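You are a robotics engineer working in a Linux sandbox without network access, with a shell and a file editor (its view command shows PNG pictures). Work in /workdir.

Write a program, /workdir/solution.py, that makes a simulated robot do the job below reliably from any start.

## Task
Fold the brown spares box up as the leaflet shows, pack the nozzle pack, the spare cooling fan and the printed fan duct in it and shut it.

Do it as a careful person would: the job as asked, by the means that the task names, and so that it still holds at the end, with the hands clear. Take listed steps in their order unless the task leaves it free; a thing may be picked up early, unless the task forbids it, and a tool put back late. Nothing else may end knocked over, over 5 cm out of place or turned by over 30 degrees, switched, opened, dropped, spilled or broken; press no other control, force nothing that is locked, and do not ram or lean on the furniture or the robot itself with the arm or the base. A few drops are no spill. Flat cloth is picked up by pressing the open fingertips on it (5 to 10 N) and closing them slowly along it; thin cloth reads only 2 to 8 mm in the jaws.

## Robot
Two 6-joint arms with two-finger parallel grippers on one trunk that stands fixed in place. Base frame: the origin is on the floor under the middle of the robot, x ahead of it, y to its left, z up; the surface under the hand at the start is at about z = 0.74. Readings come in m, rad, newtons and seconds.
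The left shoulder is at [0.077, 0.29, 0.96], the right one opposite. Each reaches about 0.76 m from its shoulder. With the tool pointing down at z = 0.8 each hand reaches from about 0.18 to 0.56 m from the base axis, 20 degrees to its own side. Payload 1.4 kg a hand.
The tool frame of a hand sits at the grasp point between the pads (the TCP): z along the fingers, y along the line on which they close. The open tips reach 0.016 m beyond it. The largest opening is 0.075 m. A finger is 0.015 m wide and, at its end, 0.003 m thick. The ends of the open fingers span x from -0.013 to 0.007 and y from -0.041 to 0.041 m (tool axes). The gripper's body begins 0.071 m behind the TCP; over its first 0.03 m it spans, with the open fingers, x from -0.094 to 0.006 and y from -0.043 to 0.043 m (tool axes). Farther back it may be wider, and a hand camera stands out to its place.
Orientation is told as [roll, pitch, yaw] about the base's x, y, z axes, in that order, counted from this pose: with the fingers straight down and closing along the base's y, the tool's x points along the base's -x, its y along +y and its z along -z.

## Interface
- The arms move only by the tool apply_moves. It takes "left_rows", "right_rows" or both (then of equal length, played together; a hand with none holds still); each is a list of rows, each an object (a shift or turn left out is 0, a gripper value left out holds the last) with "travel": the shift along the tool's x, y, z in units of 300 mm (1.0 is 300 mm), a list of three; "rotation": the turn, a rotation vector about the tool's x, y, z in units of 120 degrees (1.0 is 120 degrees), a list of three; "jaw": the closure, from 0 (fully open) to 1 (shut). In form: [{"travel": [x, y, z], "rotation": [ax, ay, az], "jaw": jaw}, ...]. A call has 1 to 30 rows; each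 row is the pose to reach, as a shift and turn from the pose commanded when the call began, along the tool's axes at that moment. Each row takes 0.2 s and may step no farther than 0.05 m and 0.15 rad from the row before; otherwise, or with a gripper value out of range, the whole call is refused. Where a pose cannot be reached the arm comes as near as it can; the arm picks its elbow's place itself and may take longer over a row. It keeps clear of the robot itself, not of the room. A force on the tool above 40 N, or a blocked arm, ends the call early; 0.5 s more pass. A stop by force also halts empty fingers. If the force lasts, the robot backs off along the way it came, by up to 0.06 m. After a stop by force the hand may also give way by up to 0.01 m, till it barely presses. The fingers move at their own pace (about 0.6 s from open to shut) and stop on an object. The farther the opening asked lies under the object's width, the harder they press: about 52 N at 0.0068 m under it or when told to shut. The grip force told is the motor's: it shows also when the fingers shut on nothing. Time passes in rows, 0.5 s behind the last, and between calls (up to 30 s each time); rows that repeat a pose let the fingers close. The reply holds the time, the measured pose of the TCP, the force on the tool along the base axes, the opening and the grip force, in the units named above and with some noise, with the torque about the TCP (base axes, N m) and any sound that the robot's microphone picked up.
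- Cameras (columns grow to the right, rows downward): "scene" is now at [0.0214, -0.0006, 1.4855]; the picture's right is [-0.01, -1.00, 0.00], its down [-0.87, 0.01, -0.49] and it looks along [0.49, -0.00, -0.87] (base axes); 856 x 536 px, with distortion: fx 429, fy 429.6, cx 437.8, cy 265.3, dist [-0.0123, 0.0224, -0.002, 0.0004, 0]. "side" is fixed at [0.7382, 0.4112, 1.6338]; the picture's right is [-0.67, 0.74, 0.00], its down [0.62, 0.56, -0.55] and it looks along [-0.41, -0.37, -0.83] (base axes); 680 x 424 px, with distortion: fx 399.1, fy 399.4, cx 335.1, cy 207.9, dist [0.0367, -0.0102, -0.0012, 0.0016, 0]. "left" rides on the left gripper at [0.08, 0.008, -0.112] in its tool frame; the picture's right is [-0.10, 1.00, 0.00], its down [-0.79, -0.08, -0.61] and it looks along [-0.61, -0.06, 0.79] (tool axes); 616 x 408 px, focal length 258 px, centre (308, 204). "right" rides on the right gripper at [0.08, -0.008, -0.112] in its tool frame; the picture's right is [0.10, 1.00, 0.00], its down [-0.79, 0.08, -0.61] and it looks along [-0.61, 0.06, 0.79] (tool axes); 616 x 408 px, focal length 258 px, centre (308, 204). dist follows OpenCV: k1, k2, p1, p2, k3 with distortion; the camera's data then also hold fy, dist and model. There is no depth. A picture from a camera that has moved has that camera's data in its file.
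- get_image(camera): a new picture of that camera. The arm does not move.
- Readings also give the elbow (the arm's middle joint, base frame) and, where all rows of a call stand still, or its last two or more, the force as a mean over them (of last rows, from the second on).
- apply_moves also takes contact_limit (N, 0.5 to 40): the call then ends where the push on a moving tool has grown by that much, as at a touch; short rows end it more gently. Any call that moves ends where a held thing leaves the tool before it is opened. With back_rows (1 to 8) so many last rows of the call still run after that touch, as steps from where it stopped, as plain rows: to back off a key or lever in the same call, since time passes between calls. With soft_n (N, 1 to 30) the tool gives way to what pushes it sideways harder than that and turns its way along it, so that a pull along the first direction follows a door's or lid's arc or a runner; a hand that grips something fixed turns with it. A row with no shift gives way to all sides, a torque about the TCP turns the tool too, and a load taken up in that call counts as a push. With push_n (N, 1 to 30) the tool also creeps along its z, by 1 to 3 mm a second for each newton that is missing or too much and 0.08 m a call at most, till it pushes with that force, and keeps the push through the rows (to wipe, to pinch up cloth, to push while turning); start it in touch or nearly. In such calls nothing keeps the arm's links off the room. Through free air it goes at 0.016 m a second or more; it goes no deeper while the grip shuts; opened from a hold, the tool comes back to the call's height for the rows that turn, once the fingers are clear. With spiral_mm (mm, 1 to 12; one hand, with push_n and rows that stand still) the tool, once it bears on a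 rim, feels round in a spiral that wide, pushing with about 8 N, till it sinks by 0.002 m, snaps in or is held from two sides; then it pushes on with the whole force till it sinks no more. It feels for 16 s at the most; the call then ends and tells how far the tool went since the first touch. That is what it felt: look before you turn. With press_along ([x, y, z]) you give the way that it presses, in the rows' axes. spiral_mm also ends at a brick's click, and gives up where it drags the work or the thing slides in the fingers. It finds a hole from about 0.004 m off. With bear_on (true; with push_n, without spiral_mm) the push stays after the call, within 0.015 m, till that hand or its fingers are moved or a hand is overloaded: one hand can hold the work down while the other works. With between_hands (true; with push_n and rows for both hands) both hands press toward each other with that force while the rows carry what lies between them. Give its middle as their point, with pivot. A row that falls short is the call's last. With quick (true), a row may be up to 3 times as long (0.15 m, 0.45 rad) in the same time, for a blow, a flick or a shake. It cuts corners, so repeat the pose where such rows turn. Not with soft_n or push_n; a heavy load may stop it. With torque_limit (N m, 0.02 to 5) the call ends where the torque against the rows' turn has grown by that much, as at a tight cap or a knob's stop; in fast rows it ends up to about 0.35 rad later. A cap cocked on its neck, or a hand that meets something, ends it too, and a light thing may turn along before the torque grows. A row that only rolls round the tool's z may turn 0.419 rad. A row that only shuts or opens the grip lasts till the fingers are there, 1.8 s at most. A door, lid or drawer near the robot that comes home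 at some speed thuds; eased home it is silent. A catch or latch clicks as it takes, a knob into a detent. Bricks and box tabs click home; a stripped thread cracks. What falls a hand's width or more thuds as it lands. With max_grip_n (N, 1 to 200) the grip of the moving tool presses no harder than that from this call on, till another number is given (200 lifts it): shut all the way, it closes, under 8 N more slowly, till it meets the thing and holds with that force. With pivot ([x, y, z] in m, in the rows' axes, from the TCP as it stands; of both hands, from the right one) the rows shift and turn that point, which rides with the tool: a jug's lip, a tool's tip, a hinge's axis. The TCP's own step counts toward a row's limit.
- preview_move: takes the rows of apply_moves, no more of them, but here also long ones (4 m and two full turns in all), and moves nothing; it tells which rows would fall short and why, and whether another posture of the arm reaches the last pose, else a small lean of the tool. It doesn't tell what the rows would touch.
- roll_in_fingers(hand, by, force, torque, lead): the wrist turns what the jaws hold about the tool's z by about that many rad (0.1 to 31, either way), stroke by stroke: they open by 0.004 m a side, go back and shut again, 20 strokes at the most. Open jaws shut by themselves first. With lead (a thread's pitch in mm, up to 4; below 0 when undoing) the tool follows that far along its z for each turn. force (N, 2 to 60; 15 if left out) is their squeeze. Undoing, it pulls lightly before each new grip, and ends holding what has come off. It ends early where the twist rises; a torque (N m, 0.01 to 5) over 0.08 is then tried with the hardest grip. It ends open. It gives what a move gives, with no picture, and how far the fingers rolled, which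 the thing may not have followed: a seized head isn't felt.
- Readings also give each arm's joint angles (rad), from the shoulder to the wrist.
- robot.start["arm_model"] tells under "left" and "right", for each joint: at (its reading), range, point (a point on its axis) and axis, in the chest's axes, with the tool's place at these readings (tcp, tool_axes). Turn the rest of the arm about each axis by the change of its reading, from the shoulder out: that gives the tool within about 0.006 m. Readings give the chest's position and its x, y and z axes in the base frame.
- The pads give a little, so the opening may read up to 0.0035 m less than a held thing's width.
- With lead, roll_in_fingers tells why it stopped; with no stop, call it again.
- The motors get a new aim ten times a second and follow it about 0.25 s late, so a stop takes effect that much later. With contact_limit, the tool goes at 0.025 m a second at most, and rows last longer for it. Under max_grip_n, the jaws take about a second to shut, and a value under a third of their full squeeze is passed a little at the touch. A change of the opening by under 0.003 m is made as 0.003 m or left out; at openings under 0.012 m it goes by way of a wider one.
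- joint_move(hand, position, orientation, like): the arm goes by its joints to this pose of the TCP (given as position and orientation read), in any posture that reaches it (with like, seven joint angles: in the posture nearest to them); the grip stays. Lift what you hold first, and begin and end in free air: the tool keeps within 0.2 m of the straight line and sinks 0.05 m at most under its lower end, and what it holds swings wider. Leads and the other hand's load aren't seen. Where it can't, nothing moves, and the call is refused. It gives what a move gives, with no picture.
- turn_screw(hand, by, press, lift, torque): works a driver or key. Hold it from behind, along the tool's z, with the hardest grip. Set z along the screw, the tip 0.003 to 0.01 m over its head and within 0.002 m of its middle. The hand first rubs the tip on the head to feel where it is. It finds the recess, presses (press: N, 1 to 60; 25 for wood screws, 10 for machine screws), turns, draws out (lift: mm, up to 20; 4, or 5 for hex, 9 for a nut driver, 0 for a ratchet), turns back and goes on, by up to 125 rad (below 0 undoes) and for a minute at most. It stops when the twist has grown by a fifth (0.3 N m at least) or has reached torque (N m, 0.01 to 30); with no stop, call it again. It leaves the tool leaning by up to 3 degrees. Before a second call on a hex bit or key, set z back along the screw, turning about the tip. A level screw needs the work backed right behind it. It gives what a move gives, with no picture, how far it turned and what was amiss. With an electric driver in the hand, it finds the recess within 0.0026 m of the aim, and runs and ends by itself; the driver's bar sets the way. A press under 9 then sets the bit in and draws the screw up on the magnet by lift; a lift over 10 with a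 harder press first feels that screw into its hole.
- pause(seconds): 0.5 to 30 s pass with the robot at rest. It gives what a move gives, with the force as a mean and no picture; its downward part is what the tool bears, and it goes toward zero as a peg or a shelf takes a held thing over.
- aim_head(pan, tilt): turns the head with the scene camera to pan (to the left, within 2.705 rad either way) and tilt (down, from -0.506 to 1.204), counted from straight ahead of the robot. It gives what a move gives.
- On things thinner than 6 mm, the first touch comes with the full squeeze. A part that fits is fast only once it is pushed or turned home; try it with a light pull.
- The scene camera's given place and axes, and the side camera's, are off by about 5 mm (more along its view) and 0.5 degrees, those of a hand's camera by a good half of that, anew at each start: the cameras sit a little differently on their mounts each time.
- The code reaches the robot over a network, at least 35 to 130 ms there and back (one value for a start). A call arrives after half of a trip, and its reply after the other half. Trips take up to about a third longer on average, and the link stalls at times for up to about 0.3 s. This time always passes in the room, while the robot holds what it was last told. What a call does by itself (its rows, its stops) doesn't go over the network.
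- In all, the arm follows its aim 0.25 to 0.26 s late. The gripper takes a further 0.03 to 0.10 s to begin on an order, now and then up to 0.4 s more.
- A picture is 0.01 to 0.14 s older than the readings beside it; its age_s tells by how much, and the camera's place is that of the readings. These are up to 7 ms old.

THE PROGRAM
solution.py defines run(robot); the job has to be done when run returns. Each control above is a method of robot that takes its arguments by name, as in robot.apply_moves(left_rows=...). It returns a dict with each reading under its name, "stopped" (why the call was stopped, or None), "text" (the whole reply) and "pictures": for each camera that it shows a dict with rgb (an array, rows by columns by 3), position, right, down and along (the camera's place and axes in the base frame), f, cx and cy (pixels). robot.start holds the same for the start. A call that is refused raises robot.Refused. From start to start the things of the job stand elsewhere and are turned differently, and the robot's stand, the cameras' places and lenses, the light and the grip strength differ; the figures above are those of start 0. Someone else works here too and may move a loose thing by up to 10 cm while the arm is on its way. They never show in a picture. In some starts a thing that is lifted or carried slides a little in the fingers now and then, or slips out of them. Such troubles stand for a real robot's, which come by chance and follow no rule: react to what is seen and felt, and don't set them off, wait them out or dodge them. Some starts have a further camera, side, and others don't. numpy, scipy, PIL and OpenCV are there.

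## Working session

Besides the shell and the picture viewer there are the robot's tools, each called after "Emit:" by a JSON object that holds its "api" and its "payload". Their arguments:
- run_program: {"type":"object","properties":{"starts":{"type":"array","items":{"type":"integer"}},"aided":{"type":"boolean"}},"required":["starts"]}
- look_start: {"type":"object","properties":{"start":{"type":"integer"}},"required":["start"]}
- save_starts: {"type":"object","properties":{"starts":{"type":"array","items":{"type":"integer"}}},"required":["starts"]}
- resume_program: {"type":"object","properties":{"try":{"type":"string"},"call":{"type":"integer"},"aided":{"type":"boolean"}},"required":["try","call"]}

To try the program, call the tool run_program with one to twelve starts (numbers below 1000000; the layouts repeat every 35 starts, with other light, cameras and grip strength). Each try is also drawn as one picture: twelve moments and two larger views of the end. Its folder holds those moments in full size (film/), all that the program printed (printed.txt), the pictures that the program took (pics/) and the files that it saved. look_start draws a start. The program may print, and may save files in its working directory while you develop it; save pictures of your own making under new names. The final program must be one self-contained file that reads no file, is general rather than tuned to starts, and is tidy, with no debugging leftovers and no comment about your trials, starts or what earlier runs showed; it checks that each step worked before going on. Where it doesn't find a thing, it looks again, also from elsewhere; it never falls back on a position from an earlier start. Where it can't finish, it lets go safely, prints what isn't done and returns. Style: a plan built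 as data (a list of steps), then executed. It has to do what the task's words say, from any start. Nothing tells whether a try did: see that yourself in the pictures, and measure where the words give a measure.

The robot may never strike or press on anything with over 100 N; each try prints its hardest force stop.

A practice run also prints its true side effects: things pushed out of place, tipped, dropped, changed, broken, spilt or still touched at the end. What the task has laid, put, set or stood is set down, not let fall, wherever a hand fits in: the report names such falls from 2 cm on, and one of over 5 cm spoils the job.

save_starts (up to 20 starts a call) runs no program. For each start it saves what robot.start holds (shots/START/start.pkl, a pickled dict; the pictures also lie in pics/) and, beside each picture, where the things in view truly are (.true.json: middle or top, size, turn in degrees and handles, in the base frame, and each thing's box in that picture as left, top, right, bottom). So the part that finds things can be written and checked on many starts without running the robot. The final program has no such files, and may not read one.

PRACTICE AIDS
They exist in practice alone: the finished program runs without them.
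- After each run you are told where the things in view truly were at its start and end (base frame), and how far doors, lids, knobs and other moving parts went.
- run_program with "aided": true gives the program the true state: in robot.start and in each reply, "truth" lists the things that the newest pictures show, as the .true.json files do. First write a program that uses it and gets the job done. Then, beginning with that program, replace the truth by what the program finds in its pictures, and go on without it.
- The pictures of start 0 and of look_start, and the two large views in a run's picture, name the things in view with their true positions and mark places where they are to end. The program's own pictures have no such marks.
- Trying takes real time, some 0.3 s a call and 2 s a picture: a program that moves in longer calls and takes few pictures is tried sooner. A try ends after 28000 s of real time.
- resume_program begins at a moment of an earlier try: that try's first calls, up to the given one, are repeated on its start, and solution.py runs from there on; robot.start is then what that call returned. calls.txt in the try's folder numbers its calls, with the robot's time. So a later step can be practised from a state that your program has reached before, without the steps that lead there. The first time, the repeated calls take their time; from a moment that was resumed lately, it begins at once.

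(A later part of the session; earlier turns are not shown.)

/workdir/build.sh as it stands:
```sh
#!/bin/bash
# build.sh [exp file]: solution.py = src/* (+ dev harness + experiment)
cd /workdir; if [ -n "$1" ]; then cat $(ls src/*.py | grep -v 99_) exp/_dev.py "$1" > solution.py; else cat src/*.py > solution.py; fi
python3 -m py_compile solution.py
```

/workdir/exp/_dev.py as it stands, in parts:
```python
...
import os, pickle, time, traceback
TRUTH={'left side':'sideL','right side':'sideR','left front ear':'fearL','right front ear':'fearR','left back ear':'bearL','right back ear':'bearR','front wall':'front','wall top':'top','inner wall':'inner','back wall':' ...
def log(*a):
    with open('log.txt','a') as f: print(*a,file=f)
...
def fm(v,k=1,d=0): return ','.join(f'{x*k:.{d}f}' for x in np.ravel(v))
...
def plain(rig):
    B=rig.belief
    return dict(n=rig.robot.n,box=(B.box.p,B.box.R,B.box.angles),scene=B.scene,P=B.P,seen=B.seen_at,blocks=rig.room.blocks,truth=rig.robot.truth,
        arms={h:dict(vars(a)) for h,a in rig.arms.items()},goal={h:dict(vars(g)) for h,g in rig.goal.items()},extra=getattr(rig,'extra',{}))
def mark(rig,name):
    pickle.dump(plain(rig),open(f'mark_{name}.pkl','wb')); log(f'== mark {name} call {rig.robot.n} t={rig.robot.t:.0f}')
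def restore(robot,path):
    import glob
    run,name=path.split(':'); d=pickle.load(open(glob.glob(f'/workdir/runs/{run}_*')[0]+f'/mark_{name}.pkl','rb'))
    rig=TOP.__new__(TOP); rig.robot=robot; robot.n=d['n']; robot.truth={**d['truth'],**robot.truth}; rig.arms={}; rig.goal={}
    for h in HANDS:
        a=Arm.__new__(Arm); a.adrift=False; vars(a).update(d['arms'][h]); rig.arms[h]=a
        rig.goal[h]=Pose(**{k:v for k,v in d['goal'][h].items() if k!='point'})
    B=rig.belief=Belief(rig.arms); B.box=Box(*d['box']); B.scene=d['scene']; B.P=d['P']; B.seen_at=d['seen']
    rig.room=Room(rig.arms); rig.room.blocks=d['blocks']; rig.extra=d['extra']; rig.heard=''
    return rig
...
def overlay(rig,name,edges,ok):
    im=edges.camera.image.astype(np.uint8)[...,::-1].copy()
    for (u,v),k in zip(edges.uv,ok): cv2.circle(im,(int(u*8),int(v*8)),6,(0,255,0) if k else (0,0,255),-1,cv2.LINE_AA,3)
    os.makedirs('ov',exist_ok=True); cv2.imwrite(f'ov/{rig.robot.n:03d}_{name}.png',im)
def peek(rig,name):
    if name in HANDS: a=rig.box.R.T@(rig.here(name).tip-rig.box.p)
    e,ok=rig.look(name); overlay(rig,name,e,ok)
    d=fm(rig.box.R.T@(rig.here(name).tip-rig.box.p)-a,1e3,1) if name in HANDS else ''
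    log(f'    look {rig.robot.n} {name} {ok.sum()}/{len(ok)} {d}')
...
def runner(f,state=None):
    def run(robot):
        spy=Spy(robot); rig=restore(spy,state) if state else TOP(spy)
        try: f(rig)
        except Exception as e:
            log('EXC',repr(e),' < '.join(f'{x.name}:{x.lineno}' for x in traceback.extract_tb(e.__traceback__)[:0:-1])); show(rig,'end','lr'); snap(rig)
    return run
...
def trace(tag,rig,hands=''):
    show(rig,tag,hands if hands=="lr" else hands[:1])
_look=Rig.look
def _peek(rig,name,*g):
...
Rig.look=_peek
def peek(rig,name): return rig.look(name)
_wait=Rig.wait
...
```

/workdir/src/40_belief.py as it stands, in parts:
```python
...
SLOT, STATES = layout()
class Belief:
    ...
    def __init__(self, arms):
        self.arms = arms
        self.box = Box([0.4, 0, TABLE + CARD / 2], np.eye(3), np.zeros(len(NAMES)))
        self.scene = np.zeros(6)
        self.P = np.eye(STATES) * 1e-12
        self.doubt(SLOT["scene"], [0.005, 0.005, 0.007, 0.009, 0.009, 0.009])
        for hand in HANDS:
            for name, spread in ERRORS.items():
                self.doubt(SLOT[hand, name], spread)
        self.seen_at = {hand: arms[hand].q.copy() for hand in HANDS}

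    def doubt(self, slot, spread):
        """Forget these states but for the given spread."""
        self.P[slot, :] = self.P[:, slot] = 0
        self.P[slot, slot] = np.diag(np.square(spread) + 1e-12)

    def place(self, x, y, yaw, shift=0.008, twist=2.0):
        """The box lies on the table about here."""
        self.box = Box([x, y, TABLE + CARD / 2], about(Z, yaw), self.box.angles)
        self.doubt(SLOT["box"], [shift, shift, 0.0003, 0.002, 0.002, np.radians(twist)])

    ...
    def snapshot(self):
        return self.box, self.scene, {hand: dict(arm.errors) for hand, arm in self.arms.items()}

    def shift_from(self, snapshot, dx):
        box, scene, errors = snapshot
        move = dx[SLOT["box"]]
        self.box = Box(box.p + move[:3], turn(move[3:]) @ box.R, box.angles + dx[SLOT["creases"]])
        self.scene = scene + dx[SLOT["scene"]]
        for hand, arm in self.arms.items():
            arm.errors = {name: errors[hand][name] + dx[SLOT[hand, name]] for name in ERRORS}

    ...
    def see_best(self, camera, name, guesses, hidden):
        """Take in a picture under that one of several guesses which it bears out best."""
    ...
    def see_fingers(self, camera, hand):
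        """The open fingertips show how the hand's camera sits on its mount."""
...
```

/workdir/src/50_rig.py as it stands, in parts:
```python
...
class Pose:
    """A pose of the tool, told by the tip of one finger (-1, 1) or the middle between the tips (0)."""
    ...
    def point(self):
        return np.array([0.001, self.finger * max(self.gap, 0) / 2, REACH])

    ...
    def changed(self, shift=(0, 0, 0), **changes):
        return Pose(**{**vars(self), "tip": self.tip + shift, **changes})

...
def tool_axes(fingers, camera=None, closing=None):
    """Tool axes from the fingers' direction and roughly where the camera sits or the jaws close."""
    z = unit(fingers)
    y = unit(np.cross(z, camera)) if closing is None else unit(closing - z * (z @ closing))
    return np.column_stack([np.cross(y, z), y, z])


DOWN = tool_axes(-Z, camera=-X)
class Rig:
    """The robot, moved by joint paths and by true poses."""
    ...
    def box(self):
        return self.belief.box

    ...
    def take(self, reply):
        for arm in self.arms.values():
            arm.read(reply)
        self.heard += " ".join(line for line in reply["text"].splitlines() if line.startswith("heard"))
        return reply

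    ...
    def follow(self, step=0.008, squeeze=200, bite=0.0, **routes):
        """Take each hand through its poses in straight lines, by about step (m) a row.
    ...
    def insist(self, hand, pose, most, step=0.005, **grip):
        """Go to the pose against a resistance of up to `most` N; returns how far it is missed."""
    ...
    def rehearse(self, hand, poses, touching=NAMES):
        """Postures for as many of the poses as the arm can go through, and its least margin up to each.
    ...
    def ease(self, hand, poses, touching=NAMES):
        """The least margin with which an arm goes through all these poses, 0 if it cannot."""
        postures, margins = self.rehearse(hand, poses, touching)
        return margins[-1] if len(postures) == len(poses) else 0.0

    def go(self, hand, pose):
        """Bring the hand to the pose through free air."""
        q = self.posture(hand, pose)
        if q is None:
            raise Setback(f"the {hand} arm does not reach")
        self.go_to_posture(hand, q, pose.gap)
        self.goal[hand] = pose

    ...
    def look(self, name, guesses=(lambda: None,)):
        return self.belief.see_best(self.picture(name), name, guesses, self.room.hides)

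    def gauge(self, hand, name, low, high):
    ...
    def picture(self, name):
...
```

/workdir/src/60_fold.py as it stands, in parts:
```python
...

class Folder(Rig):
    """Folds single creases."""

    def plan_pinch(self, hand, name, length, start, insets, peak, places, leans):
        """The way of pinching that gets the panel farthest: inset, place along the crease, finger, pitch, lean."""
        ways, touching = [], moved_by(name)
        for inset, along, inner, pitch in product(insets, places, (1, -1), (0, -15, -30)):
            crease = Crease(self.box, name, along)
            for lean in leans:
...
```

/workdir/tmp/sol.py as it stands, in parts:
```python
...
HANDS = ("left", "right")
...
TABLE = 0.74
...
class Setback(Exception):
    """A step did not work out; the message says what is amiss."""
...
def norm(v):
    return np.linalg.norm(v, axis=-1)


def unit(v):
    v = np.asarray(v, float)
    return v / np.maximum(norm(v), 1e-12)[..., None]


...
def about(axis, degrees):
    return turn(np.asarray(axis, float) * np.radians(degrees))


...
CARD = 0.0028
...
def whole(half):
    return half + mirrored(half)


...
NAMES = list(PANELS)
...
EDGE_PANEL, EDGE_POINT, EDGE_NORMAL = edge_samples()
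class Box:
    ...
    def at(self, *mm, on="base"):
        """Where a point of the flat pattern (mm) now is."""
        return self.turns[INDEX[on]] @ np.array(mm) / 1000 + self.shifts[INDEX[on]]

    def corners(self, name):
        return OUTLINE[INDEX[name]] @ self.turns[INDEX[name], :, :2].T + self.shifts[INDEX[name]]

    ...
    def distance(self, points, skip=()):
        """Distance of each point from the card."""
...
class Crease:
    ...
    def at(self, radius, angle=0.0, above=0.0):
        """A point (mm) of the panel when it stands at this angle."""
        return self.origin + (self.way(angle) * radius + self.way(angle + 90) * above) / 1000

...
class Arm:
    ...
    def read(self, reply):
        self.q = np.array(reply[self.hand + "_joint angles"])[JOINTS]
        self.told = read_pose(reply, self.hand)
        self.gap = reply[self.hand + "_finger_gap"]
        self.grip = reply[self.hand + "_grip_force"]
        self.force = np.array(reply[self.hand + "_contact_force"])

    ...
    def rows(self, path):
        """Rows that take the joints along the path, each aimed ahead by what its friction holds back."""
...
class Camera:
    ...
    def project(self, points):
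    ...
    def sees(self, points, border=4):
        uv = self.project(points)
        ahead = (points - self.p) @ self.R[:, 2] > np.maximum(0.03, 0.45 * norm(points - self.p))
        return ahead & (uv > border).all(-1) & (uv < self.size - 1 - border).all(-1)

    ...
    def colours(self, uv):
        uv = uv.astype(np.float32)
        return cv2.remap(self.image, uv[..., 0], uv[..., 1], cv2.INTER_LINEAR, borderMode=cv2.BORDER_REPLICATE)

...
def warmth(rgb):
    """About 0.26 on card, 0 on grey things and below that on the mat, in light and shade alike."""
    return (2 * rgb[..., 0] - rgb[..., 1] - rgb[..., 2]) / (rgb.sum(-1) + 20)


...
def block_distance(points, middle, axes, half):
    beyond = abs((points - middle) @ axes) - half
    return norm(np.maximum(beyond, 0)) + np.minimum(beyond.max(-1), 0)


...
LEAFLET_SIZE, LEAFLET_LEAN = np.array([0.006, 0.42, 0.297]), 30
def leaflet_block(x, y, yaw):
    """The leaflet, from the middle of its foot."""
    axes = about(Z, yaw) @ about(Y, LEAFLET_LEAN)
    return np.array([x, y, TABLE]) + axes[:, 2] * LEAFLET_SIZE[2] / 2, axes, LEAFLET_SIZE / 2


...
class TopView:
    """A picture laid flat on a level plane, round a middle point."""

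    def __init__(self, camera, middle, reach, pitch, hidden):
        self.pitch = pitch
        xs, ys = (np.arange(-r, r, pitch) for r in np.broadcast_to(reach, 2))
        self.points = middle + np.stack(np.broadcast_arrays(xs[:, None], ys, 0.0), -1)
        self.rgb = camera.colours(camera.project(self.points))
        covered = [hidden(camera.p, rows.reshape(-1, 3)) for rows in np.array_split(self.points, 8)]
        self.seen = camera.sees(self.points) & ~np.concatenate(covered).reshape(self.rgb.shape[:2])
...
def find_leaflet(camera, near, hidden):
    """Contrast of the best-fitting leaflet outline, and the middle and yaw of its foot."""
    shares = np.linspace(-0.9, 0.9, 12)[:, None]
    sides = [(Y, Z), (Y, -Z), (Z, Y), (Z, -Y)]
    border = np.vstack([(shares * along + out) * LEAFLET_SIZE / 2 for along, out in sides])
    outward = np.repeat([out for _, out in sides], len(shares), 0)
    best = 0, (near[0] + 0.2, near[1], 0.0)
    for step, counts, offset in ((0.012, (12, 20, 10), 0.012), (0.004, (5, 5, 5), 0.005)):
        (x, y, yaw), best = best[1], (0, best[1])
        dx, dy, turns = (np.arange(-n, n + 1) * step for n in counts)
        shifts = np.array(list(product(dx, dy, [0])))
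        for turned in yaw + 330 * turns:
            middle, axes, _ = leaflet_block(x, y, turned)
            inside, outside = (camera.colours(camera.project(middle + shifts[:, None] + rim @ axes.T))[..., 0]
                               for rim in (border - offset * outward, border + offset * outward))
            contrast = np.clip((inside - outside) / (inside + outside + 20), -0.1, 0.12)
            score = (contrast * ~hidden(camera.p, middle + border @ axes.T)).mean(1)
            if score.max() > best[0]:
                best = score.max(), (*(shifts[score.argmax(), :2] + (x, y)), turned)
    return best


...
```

View /workdir/tmp/a.png

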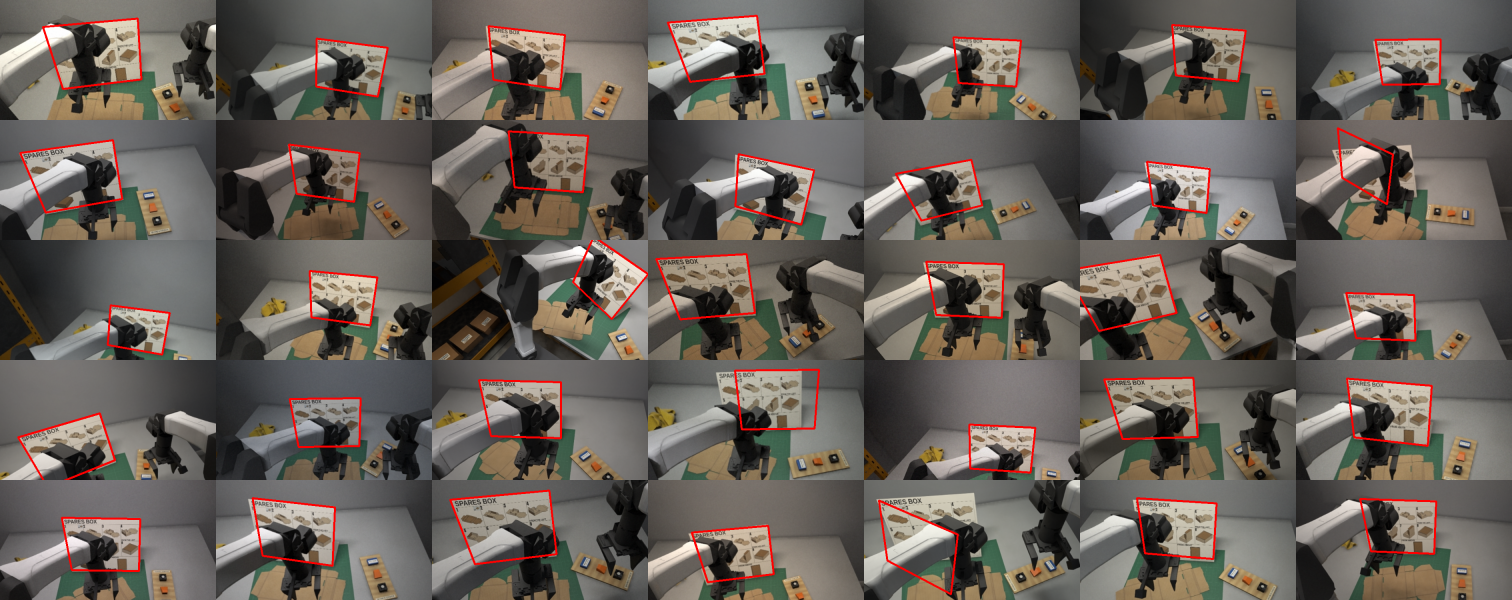

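```bash
cd /workdir && for i in 1 2 3 4 5; do echo "# e$i"; cat exp/e$i.py; done; for r in 028 033 039 050; do echo "## $r"; grep -E "pinch|bend|mark|look|off" runs/${r}_start0/log.txt | cut -c1-170 | head -34; done
```

```text
# e1
def main(rig):
    remark(rig)
    rig.raise_panel('left','sideL',49.2,89); mark(rig,'L')
    rig.raise_panel('left','sideR',49.2,89); mark(rig,'R')
run=runner(main,'021:cal')
# e2
def main(rig):
    for n in ('fearL','fearR','bearR','bearL'):
        rig.fold_ear('left',n,92)
    rig.let_up('right'); snap(rig); mark(rig,'ears')
run=runner(main,'028:R')
# e3
def main(rig):
    rig.room.blocks['board']=(np.array([.424,-.196,TABLE+.012]),about(Z,21),np.array([.145,.06,.018]))
    rig.raise_panel('left','roll',46.8,52,(3,41),0,places=(0,-15,15,-30,30)); mark(rig,'lift')
    for n in ('fearL','fearR','bearR','bearL'):
        rig.fold_ear('left',n,92)
    mark(rig,'ears')
    rig.raise_panel('left','roll',46.8,92,(3,47),places=(-15,15,-10,10,-20,20),leans=(30,25,20)); snap(rig); mark(rig,'roll')
    rig.raise_panel('left','front',55,51,(12,26),places=(0,-20,20),height=50); snap(rig); mark(rig,'front')
run=runner(main,'028:R')
# e4
def main(rig):
    rig.belief.expect(1,top=2,inner=87)
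    rig.raise_panel('left','front',55,51,(12,26),places=(0,-20,20),height=50); mark(rig,'front')
    rig.tuck_roll('left'); cheat(rig); rig.look('left'); snap(rig); mark(rig,'tuck')
run=runner(main,'033:roll')
# e5
def main(rig):
    remark(rig); cheat(rig)
    rig.pinch('left','inner',46.8,140,[36,28],places=range(-20,21,5),steepest=30); cheat(rig)
    rig.pinch('left','inner',46.8,170,[53],places=range(-20,21,5),steepest=30); cheat(rig); mark(rig,'inner')
    rig.pinch('left','front',56,92,[12],places=(-20,-25,-15,-30),steepest=45); cheat(rig)
    rig.pinch('left','front',56,92,[16],places=(-20,-25,-15,-30),steepest=50); cheat(rig)
    if rig.box['front']<48: rig.pinch('left','front',56,88,[22],places=(-20,-25,-15,-30),steepest=50); cheat(rig)
    mark(rig,'front')
    rig.squeeze_roll('left',True); cheat(rig); rig.look('left'); snap(rig); mark(rig,'tuck')
    if rig.box['front']>66:
        rig.press_roll('left'); cheat(rig); rig.look('left'); mark(rig,'press')
        rig.squeeze_roll('left',False); cheat(rig); rig.look('left'); snap(rig); mark(rig,'home')
run=runner(main,'033:ears')
## 028
  pinch sideL start 0 inset 3 0 -1 0 50 [54. 49. 50.]
    look 27 left 125/155 -3.4,2.0,-0.9 
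 32 off l:-82,-1,66 e 1,-1,0 dR -1,-0,0 F 1,1,-1 g60/0 | box -1,1,1 y-0 t0 sideL=28
    look 33 left 183/215 1.3,0.8,0.3 
  pinch sideL start 28 inset 27 0 1 0 40 [148.  40.  15.]
    look 36 left 142/171 0.9,0.5,0.4 
 41 off l:-61,-1,65 e -1,-1,-1 dR -0,0,0 F -0,1,-2 g43/0 | box -1,1,1 y-0 t0 sideL=83
    look 42 left 143/158 1.7,-1.8,0.0 
== mark L call 42 t=116
  pinch sideR start 0 inset 3 0 -1 0 35 [38. 33. 51.]
    look 44 left 110/152 -1.3,0.7,-0.4 
 49 off l:83,1,65 e -0,1,-1 dR 0,-0,-0 F -0,0,-1 g64/0 | box -0,1,1 y-0 t0 sideR=12 sideL=83
    look 50 left 125/154 0.3,0.5,-0.0 
  pinch sideR start 13 inset 22 0 -1 0 40 [69. 39. 60.]
    look 52 left 114/143 1.5,-0.4,1.2 
 57 off l:67,4,66 e 3,4,0 dR 1,-0,0 F 6,-4,-1 g74/0 | box -2,1,1 y-0 t0 sideR=36 sideL=83
    look 58 left 160/221 1.2,-2.0,-1.2 
  pinch sideR start 36 inset 30 0 -1 0 35 [150.  35.  17.]
    look 60 left 161/177 0.2,-0.0,0.9 
 65 off l:58,3,67 e 1,3,1 dR 1,-0,-0 F 0,1,-1 g45/0 | box -2,-0,1 y-0 t0 sideR=83 sideL=83
    look 66 left 175/191 1.9,0.2,-1.0 
  pinch sideR start 84 inset 45 0 -1 0 60 [152.  30.  25.]
    look 68 left 170/174 0.5,-1.0,-0.2 
 74 off l:42,3,66 e 1,3,0 dR 1,-0,0 F -1,1,-1 g59/0 | box -2,-1,1 y-1 t0 sideR=86 bearR=-2 fearR=-2 sideL=83
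    look 75 left 173/184 3.3,0.4,-0.2 bearR=0/-2
== mark R call 75 t=224
## 033
  pinch roll start 0 inset 3 -15 1 0 60 [64. 58. 47.]
    look 77 left 114/125 0.2,2.5,0.5 
 83 off l:-15,-120,49 e 0,2,-14 dR 4,-0,1 F 0,0,-1 g53/0 | box 3,2,1 y0 t0 inner=23
    look 84 left 95/98 -1.8,0.2,0.7 top=7/-0 inner=14/23
  pinch roll start 21 inset 19 -15 1 0 60 [89. 48. 48.]
    look 87 left 121/142 -0.2,-1.9,-0.1 top=7/-0 inner=15/23
 92 off l:-16,-106,63 e -1,-1,0 dR -0,0,-0 F 0,0,-1 g62/0 | box 1,2,1 y-1 t0 inner=51 top=1
    look 93 left 143/153 0.7,0.9,0.6 top=16/1 inner=37/51
== mark lift call 93 t=282
  bend fearL -117,-106,0,1 [  0. 155.]
    look 95 left 182/217 -0.8,-2.5,0.1 top=11/1 inner=41/51
104 off l:-55,-65,67 e -1,-0,0 dR -0,0,-0 F 1,1,-3 g24/0 | box -4,6,1 y4 t0 sideL=84
    look 105 left 250/317 -0.5,0.2,0.4 fearL=83/88 top=13/1 inner=39/51
  bend fearL -117,-106,0,1 [ 83. 155.]
    look 107 left 239/300 -1.3,-0.4,-0.0 fearL=83/88 top=15/1 inner=38/51
116 off l:-54,-65,67 e 1,-0,0 dR -0,0,-0 F -0,0,-2 g24/0 | box 1,-0,1 y-0 t0 sideL=84
    look 117 left 275/331 -1.7,0.8,0.1 fearL=87/92 top=16/1 inner=36/51
  bend fearR 117,-106,180,1 [ 12. 155.]
    look 119 left 299/356 -1.1,1.1,1.8 fearL=88/92 top=14/1 inner=38/51
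128 off l:42,-65,67 e -1,-1,-0 dR 0,-0,-0 F 2,-1,-1 g24/0 | box 4,8,1 y-4 t0 sideR=86
    look 129 left 200/237 3.7,-2.4,-1.3 fearL=88/91 top=14/1 inner=38/51
  bend bearR 117,106,180,-1 [ -0. 155.]
    look 131 left 210/256 -1.5,-2.6,0.8 
140 off l:43,66,66 e 0,2,-1 dR -0,0,0 F 5,-1,-2 g24/0 | box 2,-0,1 y1 t0 sideR=86
    look 141 left 224/276 0.8,-1.1,-0.2 fearL=88/91
  bend bearL -117,106,0,-1 [ -0. 155.]
    look 143 left 168/193 -0.3,1.6,0.8 fearL=88/91
152 off l:-53,63,67 e 2,-1,-0 dR 0,-0,-0 F 0,-0,-1 g24/0 | box -2,-1,1 y-1 t0 sideL=84
    look 153 left 348/458 0.7,1.2,-0.2 fearL=88/91 top=14/1
== mark ears call 153 t=465
  pinch roll start 52 inset 34 -20 1 0 30 [152.  30.  19.]
    look 155 left 197/258 0.2,0.2,0.4 fearL=88/91 top=13/1 inner=39/51
160 off l:-21,-94,63 e -1,-3,0 dR -1,0,-0 F -0,0,-3 g48/0 | box 1,1,1 y0 t0 inner=87 top=2
    look 161 left 216/304 1.5,2.3,-0.2 fearL=88/91 top=37/2 inner=53/87
## 039
  pinch inner start 38 inset 36 -5 1 -15 30 [140.  30.  25.]
    look 155 left 168/187 -2.5,-1.9,0.3 top=8/1 inner=43/51
160 off l:-6,-83,58 e -1,-3,0 dR -1,0,-0 F -1,0,-2 g56/0 | box 4,15,1 y-1 t0 inner=51
  pinch inner start 51 inset 53 -5 1 -15 30 [171.  30.  13.]
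    look 162 left 172/190 -0.7,-13.7,0.5 
167 off l:-4,-71,63 e 1,-0,0 dR -1,-0,-0 F -0,1,-2 g67/0 | box 2,5,1 y-0 t0 inner=93 top=2
== mark inner call 167 t=530
  pinch front start 0 inset 12 -15 1 0 45 [56. 45. 63.]
    look 169 left 248/316 1.9,-4.6,-0.6 
174 off l:-16,-61,84 e -1,-4,0 dR -1,0,-0 F 0,0,-1 g72/0 | box 3,1,1 y-0 t0 inner=93 top=1 front=26
  pinch front start 26 inset 16 -15 1 0 50 [92. 50. 52.]
    look 176 left 290/362 -0.8,-0.7,0.6 
180 off l:-13,-50,84 e 2,3,-13 dR 4,-2,-0 F -4,3,-1 g75/0 | box 3,15,1 y-0 t0 front=33 fearR=89
  pinch front start 33 inset 22 -15 1 0 50 [89. 38. 53.]
    look 183 left 298/345 -1.3,-13.9,-0.3 
188 off l:-15,-49,86 e -0,-2,-0 dR -1,0,0 F 0,1,-2 g69/0 | box 2,-0,1 y-0 t0 front=53 fearL=93 fearR=89
== mark front call 188 t=601
    look 190 left 211/229 1.0,3.5,-0.3 
202 off l:-11,-80,84 e 1,-1,-0 dR -0,0,0 F -1,0,-1 g66/0 | box 2,104,1 y-0 t0 
    look 203 left 14/348 -0.3,0.4,0.4 
== mark tuck call 204 t=636
## 050
    look 215 left 259/286 1.8,-1.7,0.6 
226 off l:57,-27,79 e 0,-2,-0 dR -0,-0,0 F -0,-0,-1 g0/36 | r:-18,-64,74 e -2,0,-1 dR -0,-0,1 F 1,-0,-1 g30/0 | box 2,1,1 y-1 t0 
    look 229 left 262/325 -0.0,0.6,0.3 
== mark roll call 229 t=696
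  pinch flap start 0 inset 3 0 -1 0 45 [50. 44. 41.]
    look 231 left 143/156 0.2,-3.4,0.4 
236 off l:-2,248,57 e -2,5,0 dR 1,0,0 F -0,-0,-3 g51/0 | box 1,1,1 y-1 t0 flap=23
    look 237 left 104/113 0.3,-2.5,-0.5 
  pinch flap start 23 inset 26 0 -1 0 60 [105.  47.  39.]
    look 239 left 136/159 1.0,0.5,0.6 
244 off l:-1,222,57 e -1,2,0 dR 1,0,-0 F 0,-0,-1 g59/0 | box 0,0,1 y-1 t0 flap=62
    look 245 left 155/176 -0.7,-0.1,0.5 
== mark flap call 245 t=749
  pinch wingL start 0 inset 3 0 1 0 45 [50. 44. 42.]
    look 247 left 209/260 -0.7,0.2,-0.5 
251 off l:-70,180,51 e 9,-2,-16 dR -1,-4,0 F 1,0,-1 g75/0 | box 1,-0,1 y0 t0 wingL=14
    look 252 left 196/239 -1.7,-0.2,1.0 
  pinch wingL start 14 inset 24 0 1 0 45 [84. 45. 48.]
    look 255 left 193/238 0.7,1.9,0.2 
260 off l:-58,183,58 e 0,1,1 dR 0,0,0 F -0,1,-1 g64/0 | box -1,-1,1 y0 t0 wingL=44
    look 261 left 234/277 1.3,-0.3,0.2 
  pinch wingL start 45 inset 34 0 1 0 60 [159.  30.  16.]
    look 263 left 211/263 -0.4,0.5,0.1 
268 off l:-48,184,58 e 0,2,1 dR 0,-0,1 F 3,-0,-2 g49/0 | box -1,0,1 y0 t0 wingL=93
    look 269 left 232/259 1.9,-1.4,0.0 
== mark wingL call 269 t=822
  pinch wingR start 0 inset 3 -10 -1 0 45 [50. 44. 42.]
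    look 271 left 170/232 -1.5,0.0,-0.6 
276 off l:78,172,56 e -1,-0,-1 dR 0,-0,-0 F 2,0,-2 g54/0 | box -2,-2,1 y0 t0 wingR=22
    look 277 left 187/243 4.5,1.3,0.3 
  pinch wingR start 22 inset 25 0 -1 0 50 [158.  50.  10.]
    look 279 left 186/226 -1.6,1.5,0.5 
284 off l:57,181,57 e 1,-1,-0 dR -0,-0,-0 F -1,0,-1 g40/0 | box -3,-2,1 y1 t0 wingR=91
    look 285 left 224/253 7.1,0.6,0.5 
```

```bash
cd /workdir && cp -r src src_ctx6 && cat > src/47_find.py <<'E'
# ---------------------------------------------------------------- finding things

def prism(outline, heights):
    """Corners (m) of an upright solid on this outline (mm)."""
    foot = np.c_[outline, np.zeros(len(outline))]
    return np.vstack([foot, foot + np.outer(np.broadcast_to(heights, len(foot)), Z)]) / 1000


def cuboid(length, width, height):
    return prism(whole([(length / 2, -width / 2), (length / 2, width / 2)]), height)


BOARD = cuboid(120, 290, 9)
PACK, FAN, DUCT = "nozzle pack", "cooling fan", "fan duct"
SPARES = {PACK: cuboid(58, 38, 18), FAN: cuboid(40, 40, 20),
          DUCT: prism(whole([(21, -22), (14, 8), (14, 22)]), (5, 20, 20, 20, 20, 5))}


def block_round(solid, foot, yaw):
    return foot + Z * solid[:, 2].max() / 2, about(Z, yaw), np.ptp(solid, axis=0) / 2


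class TopView:
    """A picture laid flat on a level plane, round a middle point."""

    def __init__(self, camera, middle, reach, pitch, hidden):
        self.eye, self.middle, self.pitch = camera.p, np.array(middle, float), pitch
        xs, ys = (np.arange(-r, r, pitch) for r in np.broadcast_to(reach, 2))
        self.points = middle + np.stack(np.broadcast_arrays(xs[:, None], ys, 0.0), -1)
        self.rgb = camera.colours(camera.project(self.points))
        covered = [hidden(camera.p, rows.reshape(-1, 3)) for rows in np.array_split(self.points, 8)]
        self.seen = camera.sees(self.points) & ~np.concatenate(covered).reshape(self.rgb.shape[:2])
        self.warmth, self.light = warmth(self.rgb), self.rgb.sum(-1)

    def brush(self, radius):
        return cv2.getStructuringElement(cv2.MORPH_ELLIPSE, (2 * int(radius / self.pitch) + 1,) * 2)

    def shows_card(self):
        return (self.warmth > 0.13) & (self.warmth < 0.45)

    def shows_mat(self):
        red, green, blue = np.moveaxis(self.rgb, -1, 0)
        return self.seen & (green > 1.25 * red + 4) & (green > 1.05 * blue)

    def shows(self, spare):
        """Where the colours of a spare are: the duct is orange, the fan black, the pack blue round a white label."""
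        red, green, blue = np.moveaxis(self.rgb, -1, 0)
        usual = np.percentile(self.light[self.seen], 60) if self.seen.any() else 0
        bluish = self.seen & (blue > 1.35 * red + 8) & (blue > 1.1 * green)
        if spare == DUCT:
            return self.warmth > 0.46
        if spare == FAN:
            shown = self.seen & (self.light < 0.42 * usual) & ~bluish & (abs(self.warmth) < 0.3)
        else:
            label = (self.light > 1.2 * usual) & (self.warmth < 0.12)
            shown = bluish | label & (cv2.dilate(bluish.astype(np.uint8), self.brush(0.03)) > 0)
        return cv2.morphologyEx(shown.astype(np.uint8), cv2.MORPH_CLOSE, self.brush(0.012)) > 0

    def find(self, shown, solids, yaws, band, allowed=True):
        """Where a thing of these solids covers what is shown best, with none of it in a band around.

        Returns the fit (1 at best), the thing's foot and its yaw.
        """
        def shadow(points):
            rays = points + self.middle - self.eye
            return (self.eye - self.middle + rays * (self.middle - self.eye)[2] / rays[:, 2:])[:, 1::-1] / self.pitch

        best = -1, self.middle, 0
        for yaw in yaws:
            outlines = [shadow(solid @ about(Z, yaw).T) for solid in solids]
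            half = int(abs(np.vstack(outlines)).max() + band / self.pitch) + 2
            inside = np.zeros((2 * half + 1,) * 2, np.uint8)
            for outline in outlines:
                cv2.fillConvexPoly(inside, cv2.convexHull(np.int32((outline + half) * 16)), 1, shift=4)
            around = cv2.dilate(inside, self.brush(band)) - inside
            pattern = (inside / inside.sum() - around / around.sum()).astype(np.float32) / 2
            evidence = np.pad(np.where(shown, 1, -1) * self.seen, half).astype(np.float32)
            fit = np.where(allowed, cv2.matchTemplate(evidence, pattern, cv2.TM_CCORR), -1)
            if fit.max() > best[0]:
                peak = self.points.reshape(-1, 3)[fit.argmax()]
                plateau = (fit > fit.max() - 0.005) & (norm(self.points - peak) < 0.01)
                best = fit.max(), self.points[plateau].mean(0), yaw
        return best


def find_leaflet(camera, near, hidden):
    """Contrast of the best-fitting leaflet outline, and the middle and yaw of its foot."""
    shares = np.linspace(-0.9, 0.9, 12)[:, None]
    sides = [(Y, Z), (Y, -Z), (Z, Y), (Z, -Y)]
    border = np.vstack([(shares * along + out) * LEAFLET_SIZE / 2 for along, out in sides])
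    outward = np.repeat([out for _, out in sides], len(shares), 0)
    best = 0, (near[0] + 0.2, near[1], 0.0)
    for step, counts, offset in ((0.012, (12, 20, 8), 0.012), (0.004, (5, 5, 5), 0.005)):
        (x, y, yaw), best = best[1], (0, best[1])
        dx, dy, turns = (np.arange(-n, n + 1) * step for n in counts)
        shifts = np.array(list(product(dx, dy, [0])))
        for turned in yaw + 330 * turns:
            middle, axes, _ = leaflet_block(x, y, turned)
            inside, outside = (camera.colours(camera.project(middle + shifts[:, None] + rim @ axes.T))[..., 0]
                               for rim in (border - offset * outward, border + offset * outward))
            contrast = np.clip((inside - outside) / (inside + outside + 20), -0.1, 0.12)
            score = (contrast * ~hidden(camera.p, middle + border @ axes.T)).mean(1)
            if score.max() > best[0]:
                best = score.max(), (*(shifts[score.argmax(), :2] + (x, y)), turned)
    return best


E
cat > src/55_survey.py <<'E'
# ---------------------------------------------------------------- getting ready

GLANCES = ((0.1, 1.0), (0.5, 1.0), (-0.4, 1.0), (0.1, 0.75))      # pan and tilt of the head
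BLANK_MIDDLE = np.array([0, 0.05, 0])


class Surveyor(Rig):
    """Finds the things on the table and lays the blank where both arms reach it."""

    def __init__(self, robot):
        super().__init__(robot)
        self.table_edge, self.glance, self.spares = 0.0, None, {}
        for hand in HANDS:
            self.belief.see_fingers(Camera(robot.start["pictures"][hand]), hand)

    def park(self, *hands):
        for hand in hands or HANDS:
            side = 1 if hand == "left" else -1
            self.go(hand, Pose((0.30, side * 0.48, 0.98), tool_axes(-Z, camera=np.array([-1, -0.6 * side, 0]))))

    def search(self, what, find):
        """Turn the head from glance to glance till find succeeds on its picture."""
        for glance in sorted(GLANCES, key=lambda g: g != self.glance):
            if glance != self.glance:
                self.take(self.robot.aim_head(pan=glance[0], tilt=glance[1]))
                self.belief.forget_scene()
                self.glance = glance
            if find(self.picture("scene")):
                return
        raise Setback(f"the {what} is not to be seen")

    def find_box(self, camera, yaws=range(-180, 180, 4)):
        near = self.box.p
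        view = TopView(camera, (near[0], near[1], TABLE), (0.3, 0.5), 0.004, self.room.hides)
        if "board" in self.room.blocks:
            view.seen &= block_distance(view.points, *self.room.blocks["board"]) > 0.006
        panels = [(self.box.corners(name) - near) @ self.box.R for name in NAMES]
        fit, foot, yaw = view.find(view.shows_card(), panels, yaws, 0.016, view.points[..., 0] > self.table_edge)
        log('  box',f'{fit:.2f}',fm(foot,1e3),yaw)
        if fit > 0.4:
            self.belief.place(foot[0], foot[1], yaw)
        return fit > 0.4

    def find_surroundings(self, camera):
        view = TopView(camera, (0.5, 0.0, TABLE), (0.4, 0.65), 0.004, self.room.hides)
        mat = view.points[view.shows_mat()]
        self.table_edge = (np.percentile(mat[:, 0], 1) if len(mat) > 500 else self.box.p[0] - 0.12) - 0.01
        contrast, leaflet = find_leaflet(camera, self.box.p, self.room.hides)
        view.seen &= self.box.distance(view.points) > 0.008
        fit, foot, yaw = view.find(view.warmth > 0.13, [BOARD], range(0, 180, 3), 0.012,
                                   view.points[..., 0] > self.table_edge)
        log('  room',f'{contrast:.3f}',fm(leaflet,1,3),f'board {fit:.2f}',fm(foot,1e3),yaw,f'edge {self.table_edge:.3f}')
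        self.room.blocks.update(leaflet=leaflet_block(*leaflet), board=block_round(BOARD, foot, yaw))
        return contrast > 0.04 and fit > 0.45

    def ground(self, place):
        """The point of the board or else the table under this place."""
        on_board = block_distance(np.r_[place[:2], TABLE + 0.004], *self.room.blocks["board"]) < 0
        return np.r_[place[:2], TABLE + BOARD[:, 2].max() * on_board]

    def find_spare(self, name, camera, near=None, reach=0.3, pitch=0.002):
        near = self.room.blocks["board"][0] if near is None else near
        view = TopView(camera, self.ground(near), reach, pitch, self.room.hides)
        yaws = range(0, {PACK: 180, FAN: 90, DUCT: 360}[name], 4)
        fit, foot, yaw = view.find(view.shows(name), [SPARES[name]], yaws, 0.008, view.points[..., 0] > self.table_edge)
        log('  spare',name,f'{fit:.2f}',fm(foot,1e3),yaw)
        if fit > 0.45:
            self.spares[name] = self.ground(foot), yaw
            self.room.blocks[name] = block_round(SPARES[name], *self.spares[name])
        return fit > 0.45

    def survey(self):
        self.park()
        self.search("box", self.find_box)
        self.search("leaflet or the board", self.find_surroundings)
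        self.look("scene")
        for name in SPARES:
            self.search(name, partial(self.find_spare, name))

    def refind_box(self, twist=32):
        self.search("box", partial(self.find_box, yaws=self.box.yaw + np.arange(-twist, twist + 1, 4)))

    def calibrate(self, hand):
        """Look at the blank from several sides, which shows how this arm's readings err."""
        side = 1 if hand == "left" else -1
        middle = self.box.at(*1000 * BLANK_MIDDLE) + side * 0.06 * Y - (hand == "right") * 0.06 * Y
        views = [((0, 0, 0.15), 0, 0, -15), ((0, 0.06, 0.09), 30, 25, -10), ((0.02, -0.08, 0.07), -30, -25, -10),
                 ((-0.03, 0, 0.06), -80, 0, -20), ((0, 0.04, 0.05), -20, -25, -25), ((-0.05, 0.05, 0.07), -50, 15, -30)]
        seen = 0
        for shift, yaw, roll, pitch in views:
            R = about(Z, side * yaw) @ about(X, side * roll) @ about(Y, pitch) @ DOWN
            for nearer in (0, 0.05, 0.1):
                pose = Pose(middle + np.array(shift) * (1, side, 1), R)
                pose = pose.changed(nearer * unit((self.arms[hand].points[0] - middle) * (1, 1, 0)))
                if self.ease(hand, [pose]) > 0.1:
                    self.go(hand, pose)
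                    self.look(hand)
                    seen += 1
                    break
        self.park(hand)
        if seen < 3:
            raise Setback(f"the {hand} arm does not reach the box")

    def blank_course(self, goal_yaw):
        """Places (of its middle) and yaws that take the blank to where it is handiest, clear of board and leaflet."""
        grid = np.array(list(product(self.table_edge + np.arange(0.08, 0.3, 0.01), np.arange(0.05, 0.42, 0.01), [TABLE])))
        handy = np.array([max(0.38, self.table_edge + 0.135), 0.17, TABLE])
        sweep, course = (goal_yaw - self.box.yaw + 180) % 360 - 180, []
        for yaw in self.box.yaw + np.linspace(0, sweep, int(abs(sweep) / 10) + 2)[1:]:
            rim = grid[:, None] + (EDGE_POINT[::4] - BLANK_MIDDLE) @ about(Z, yaw).T
            room = np.min([block_distance(rim, *self.room.blocks[name]).min(1) for name in ("board", "leaflet")], 0)
            course.append((grid[np.argmin(norm((grid - handy) * (2, 1, 0)) + 30 * np.maximum(0.025 - room, 0))], yaw))
        return course

    def drag_blank(self, hand, course):
        """Press both open fingertips on the blank and slide it along as much of the course as the arm can."""
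        def poses(yaw, pitch):
            places = [(self.box.at(*1000 * BLANK_MIDDLE), self.box.yaw)] + course
            return [Pose(np.r_[p[:2], TABLE + CARD], about(Z, a + yaw) @ about(Y, pitch) @ DOWN) for p, a in places]

        def worth(way):
            postures, margins = self.rehearse(hand, poses(*way))
            return len(postures) + min(margins[-1], 0.4) + way[1] / 200 if postures else 0

        way = max(product(range(-180, 180, 30), (0, -15, -30)), key=worth)
        count = int(worth(way) + 0.2)
        log('  drag',way,count,len(course),fm(course[-1][0],1e3))
        if count < 2:
            raise Setback(f"the {hand} arm does not reach the blank")
        self.go(hand, poses(*way)[0].changed(0.05 * Z))
        self.look(hand)
        stroke = poses(*way)[:count]
        self.follow(0.005, **{hand: [stroke[0].changed(0.005 * Z), stroke[0].changed(-0.002 * Z)]})
        self.follow(0.005, **{hand: [pose.changed(force=-8 * Z) for pose in stroke]})
        trace('dragged',self,hand)
        self.insist(hand, stroke[-1].changed(-0.002 * Z), 12)
        trace('insisted '+fm(self.goal[hand].force,1,1),self,hand)
        here = self.here(hand)
        self.follow(0.005, **{hand: [here.changed(force=-5 * Z), here, here.changed(0.04 * Z)]})
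        place, yaw = course[count - 2]
        self.belief.place(*(place - about(Z, yaw) @ BLANK_MIDDLE)[:2], yaw)
        self.park(hand)
        self.refind_box(92)
        self.look("scene")
        trace('off',self,hand)

    def lay_blank(self, hand):
        for _ in range(7):
            course = self.blank_course(0)
            if abs(self.box.yaw) < 5 and norm(course[-1][0] - self.box.at(*1000 * BLANK_MIDDLE)) < 0.018:
                return
            self.drag_blank(hand, course)
        raise Setback("the blank does not slide into place")


E
python3 - <<'E'
import re
p='src/40_belief.py'; s=open(p).read()
s=s.replace('''        self.scene = np.zeros(6)
        self.P = np.eye(STATES) * 1e-12
        self.doubt(SLOT["scene"], [0.005, 0.005, 0.007, 0.009, 0.009, 0.009])
''','''        self.P = np.eye(STATES) * 1e-12
        self.forget_scene()
''').replace('''    def place(self, x, y''','''    def forget_scene(self):
        self.scene = np.zeros(6)
        self.doubt(SLOT["scene"], [0.005, 0.005, 0.007, 0.009, 0.009, 0.009])

    def place(self, x, y''')
open(p,'w').write(s)
p='src/50_rig.py'; s=open(p).read()
s=s.replace('''        return self.belief.see_best(self.picture(name), name, guesses, self.room.hides)
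''','''        """Take in a picture of the box; one that does not bear out where the box should be changes nothing."""
        camera = self.picture(name)
        before, P = self.belief.snapshot(), self.belief.P.copy()
        edges, fits = self.belief.see_best(camera, name, guesses, self.room.hides)
        seen_log(self,name,before,edges,fits)
        if fits.sum() < max(25, 0.35 * len(fits)):
            self.belief.shift_from(before, np.zeros(STATES))
            self.belief.P = P
            raise Setback("the box is not as it was thought to be")
''')
open(p,'w').write(s)
p='src/60_fold.py'; s=open(p).read()
s=s.replace('class Folder(Rig):','class Folder(Surveyor):')
open(p,'w').write(s)
p='exp/_dev.py'; s=open(p).read()
a=s.index('_look=Rig.look'); b=s.index('def peek(rig,name): return')
s=s[:a]+'''def seen_log(rig,name,before,e,ok):
    overlay(rig,name,e,ok); T=rig.robot.fresh; d=''
    if name in HANDS:
        now=rig.belief.snapshot(); a=rig.box.R.T@(rig.here(name).tip-rig.box.p); rig.belief.shift_from(before,np.zeros(STATES))
        d=fm(a-rig.box.R.T@(rig.here(name).tip-rig.box.p),1e3); rig.belief.shift_from(now,np.zeros(STATES))
    log(f'    look {rig.robot.n} {name[0]} {ok.sum()}/{len(ok)} {d}',' '.join(f"{n}={rig.box[n]:.0f}/{T[n]['now']:.0f}" for n in NAMES[1:] if n in T and abs(rig.box[n]-T[n]['now'])>4.5))
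'''+s[b:]
s=s.replace("extra=getattr(rig,'extra',{}))","extra={k:v for k,v in vars(rig).items() if k not in ('robot','arms','belief','room','goal')})")
s=s.replace("rig.extra=d['extra']; rig.heard=''","rig.heard=''; rig.table_edge=0.2; rig.glance=None; rig.spares={}; vars(rig).update(d['extra'])")
open(p,'w').write(s)
E
cat > exp/e8.py <<'E'
def main(rig):
    rig.survey(); mark(rig,'survey'); rig.calibrate('left'); mark(rig,'cal'); rig.lay_blank('left'); rig.calibrate('right'); mark(rig,'laid')
run=runner(main)
E
./build.sh exp/e8.py
```

```text
(no output)
```

Emit:
{"api": "run_program", "payload": {"starts": [19,34], "aided": true}}

```text
start 19: the program ran to its end; ended at 208 s after 107 calls; force stops 0; side effects: none; picture: runs/059_start19/film.png
truly, at the start (base frame, m): brown spares box middle [0.53, 0.062, 0.741], turned 38.0 degrees; nozzle pack middle [0.605, -0.226, 0.758], turned -73.0 degrees; brown spares box inside top [0.529, 0.064, 0.743], turned 38.0 degrees; spare cooling fan middle [0.442, -0.275, 0.759], turned -73.0 degrees; printed fan duct middle [0.523, -0.25, 0.759], turned -73.0 degrees; brown spares box left lid wing middle [0.337, 0.146, 0.741], turned to 0.0 degrees (shut 90.0, open 0.0); brown spares box left back ear middle [0.385, 0.067, 0.741], turned to 0.0 degrees (shut 90.0, open 0.0); brown spares box lid middle [0.417, 0.206, 0.741], turned to -0.0 degrees (shut 90.0, open 0.0); brown spares box back wall middle [0.472, 0.136, 0.741], turned to -0.0 degrees (shut 90.0, open 0.0); brown spares box lid flap middle [0.366, 0.272, 0.741], turned to 0.0 degrees (shut 90.0, open 0.0); brown spares box left side middle [0.443, -0.006, 0.741], turned to 0.0 degrees (shut 90.0, open 0.0); spares order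 board middle [0.518, -0.252, 0.744], turned -73.0 degrees; brown spares box right lid wing middle [0.495, 0.27, 0.741], turned to 0.0 degrees (shut 90.0, open 0.0); brown spares box left front ear middle [0.501, -0.081, 0.741], turned to -0.0 degrees (shut 90.0, open 0.0); brown spares box right back ear middle [0.56, 0.204, 0.741], turned to 0.0 degrees (shut 90.0, open 0.0); brown spares box front wall middle [0.588, -0.011, 0.741], turned to -0.0 degrees (shut 90.0, open 0.0)
truly, at the end (base frame, m): brown spares box middle [0.521, 0.142, 0.742], turned 31.0 degrees; nozzle pack middle [0.605, -0.226, 0.758], turned -73.0 degrees; brown spares box inside top [0.52, 0.144, 0.743], turned 31.0 degrees; spare cooling fan middle [0.442, -0.275, 0.759], turned -73.0 degrees; printed fan duct middle [0.523, -0.25, 0.759], turned -73.0 degrees; brown spares box lid flap middle [0.383, 0.37, 0.741], turned to 0.0 degrees (shut 90.0, open 0.0); brown spares box lid middle [0.426, 0.298, 0.742], turned to -0.0 degrees (shut 90.0, open 0.0); brown spares box left lid wing middle [0.339, 0.249, 0.742], turned to 0.0 degrees (shut 90.0, open 0.0); brown spares box right lid wing middle [0.511, 0.353, 0.742], turned to 0.0 degrees (shut 90.0, open 0.0); brown spares box back wall middle [0.472, 0.223, 0.742], turned to 0.0 degrees (shut 90.0, open 0.0); spares order board middle [0.518, -0.252, 0.744], turned -73.0 degrees; brown spares box left back ear middle [0.377, 0.165, 0.742], turned to 0.0 degrees (shut 90.0, open 0.0); brown spares box right back ear middle [0.567, 0.279, 0.742], turned to 0.0 degrees (shut 90.0, open 0.0)
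truly, parts that move: brown spares box left lid wing turns from 90 (shut) to 0 (open) degrees: 0 at the start, 0 to 0 on the way, 0 at the end; brown spares box left back ear turns from 90 (shut) to 0 (open) degrees: 0 at the start, 0 to 0 on the way, 0 at the end; brown spares box lid turns from 90 (shut) to 0 (open) degrees: -0 at the start, -0 to -0 on the way, -0 at the end; brown spares box back wall turns from 90 (shut) to 0 (open) degrees: -0 at the start, -0 to -0 on the way, 0 at the end; brown spares box lid flap turns from 90 (shut) to 0 (open) degrees: 0 at the start, 0 to 0 on the way, 0 at the end; brown spares box left side turns from 90 (shut) to 0 (open) degrees: 0 at the start, 0 to 0 on the way, 0 at the end; brown spares box right lid wing turns from 90 (shut) to 0 (open) degrees: 0 at the start, 0 to 0 on the way, 0 at the end; brown spares box left front ear turns from 90 (shut) to 0 (open) degrees: -0 at the start, -0 to -0 on the way, 0 at the end

start 34: the program ran to its end; ended at 75 s after 37 calls; force stops 0; side effects: none; picture: runs/059_start34/film.png
truly, at the start (base frame, m): brown spares box middle [0.385, 0.283, 0.741], turned -163.0 degrees; nozzle pack middle [0.536, -0.095, 0.758], turned -86.0 degrees; brown spares box inside top [0.386, 0.281, 0.743], turned -163.0 degrees; spare cooling fan middle [0.367, -0.106, 0.759], turned -86.0 degrees; printed fan duct middle [0.452, -0.101, 0.759], turned -86.0 degrees; brown spares box right side middle [0.279, 0.25, 0.741], turned to 0.0 degrees (shut 90.0, open 0.0); brown spares box right back ear middle [0.307, 0.161, 0.741], turned to 0.0 degrees (shut 90.0, open 0.0); brown spares box back wall middle [0.413, 0.193, 0.741], turned to -0.0 degrees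 (shut 90.0, open 0.0); brown spares box right front ear middle [0.251, 0.341, 0.741], turned to -0.0 degrees (shut 90.0, open 0.0); brown spares box front wall middle [0.358, 0.372, 0.741], turned to -0.0 degrees (shut 90.0, open 0.0); brown spares box right lid wing middle [0.344, 0.076, 0.741], turned to 0.0 degrees (shut 90.0, open 0.0); brown spares box wall top middle [0.35, 0.399, 0.741], turned to -0.0 degrees (shut 90.0, open 0.0); brown spares box lid middle [0.439, 0.108, 0.741], turned to -0.0 degrees (shut 90.0, open 0.0); brown spares box left side middle [0.492, 0.315, 0.741], turned to -0.0 degrees (shut 90.0, open 0.0); brown spares box inner wall middle [0.342, 0.425, 0.741], turned to -0.0 degrees (shut 90.0, open 0.0); brown spares box left back ear middle [0.519, 0.226, 0.741], turned to 0.0 degrees (shut 90.0, open 0.0)
truly, at the end (base frame, m): brown spares box middle [0.416, 0.264, 0.742], turned -146.0 degrees; nozzle pack middle [0.542, -0.115, 0.758], turned -87.0 degrees; brown spares box inside top [0.417, 0.262, 0.743], turned -146.0 degrees; spare cooling fan middle [0.372, -0.124, 0.759], turned -87.0 degrees; printed fan duct middle [0.457, -0.119, 0.759], turned -87.0 degrees; brown spares box back wall middle [0.468, 0.186, 0.742], turned to 0.0 degrees (shut 90.0, open 0.0); brown spares box left back ear middle [0.56, 0.248, 0.742], turned to 0.0 degrees (shut 90.0, open 0.0); brown spares box right back ear middle [0.375, 0.125, 0.742], turned to 0.0 degrees (shut 90.0, open 0.0); brown spares box lid middle [0.517, 0.112, 0.742], turned to -0.0 degrees (shut 90.0, open 0.0); brown spares box left side middle [0.509, 0.325, 0.742], turned to 0.0 degrees (shut 90.0, open 0.0); brown spares box right side middle [0.324, 0.202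, 0.742], turned to 0.0 degrees (shut 90.0, open 0.0); brown spares box left lid wing middle [0.602, 0.165, 0.742], turned to 0.0 degrees (shut 90.0, open 0.0); brown spares box front wall middle [0.364, 0.342, 0.742], turned to 0.0 degrees (shut 90.0, open 0.0); brown spares box right lid wing middle [0.435, 0.054, 0.742], turned to 0.0 degrees (shut 90.0, open 0.0); brown spares box wall top middle [0.349, 0.365, 0.742], turned to 0.0 degrees (shut 90.0, open 0.0); brown spares box left front ear middle [0.456, 0.404, 0.742], turned to 0.0 degrees (shut 90.0, open 0.0)
truly, parts that move: brown spares box right side turns from 90 (shut) to 0 (open) degrees: 0 at the start, 0 to 0 on the way, 0 at the end; brown spares box right back ear turns from 90 (shut) to 0 (open) degrees: 0 at the start, 0 to 0 on the way, 0 at the end; brown spares box back wall turns from 90 (shut) to 0 (open) degrees: -0 at the start, -0 to -0 on the way, 0 at the end; brown spares box right front ear turns from 90 (shut) to 0 (open) degrees: -0 at the start, -0 to -0 on the way, 0 at the end; brown spares box front wall turns from 90 (shut) to 0 (open) degrees: -0 at the start, -0 to -0 on the way, 0 at the end; brown spares box right lid wing turns from 90 (shut) to 0 (open) degrees: 0 at the start, 0 to 0 on the way, 0 at the end; brown spares box wall top turns from 90 (shut) to 0 (open) degrees: -0 at the start, -0 to -0 on the way, 0 at the end; brown spares box lid turns from 90 (shut) to 0 (open) degrees: -0 at the start, -0 to -0 on the way, -0 at the end
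```

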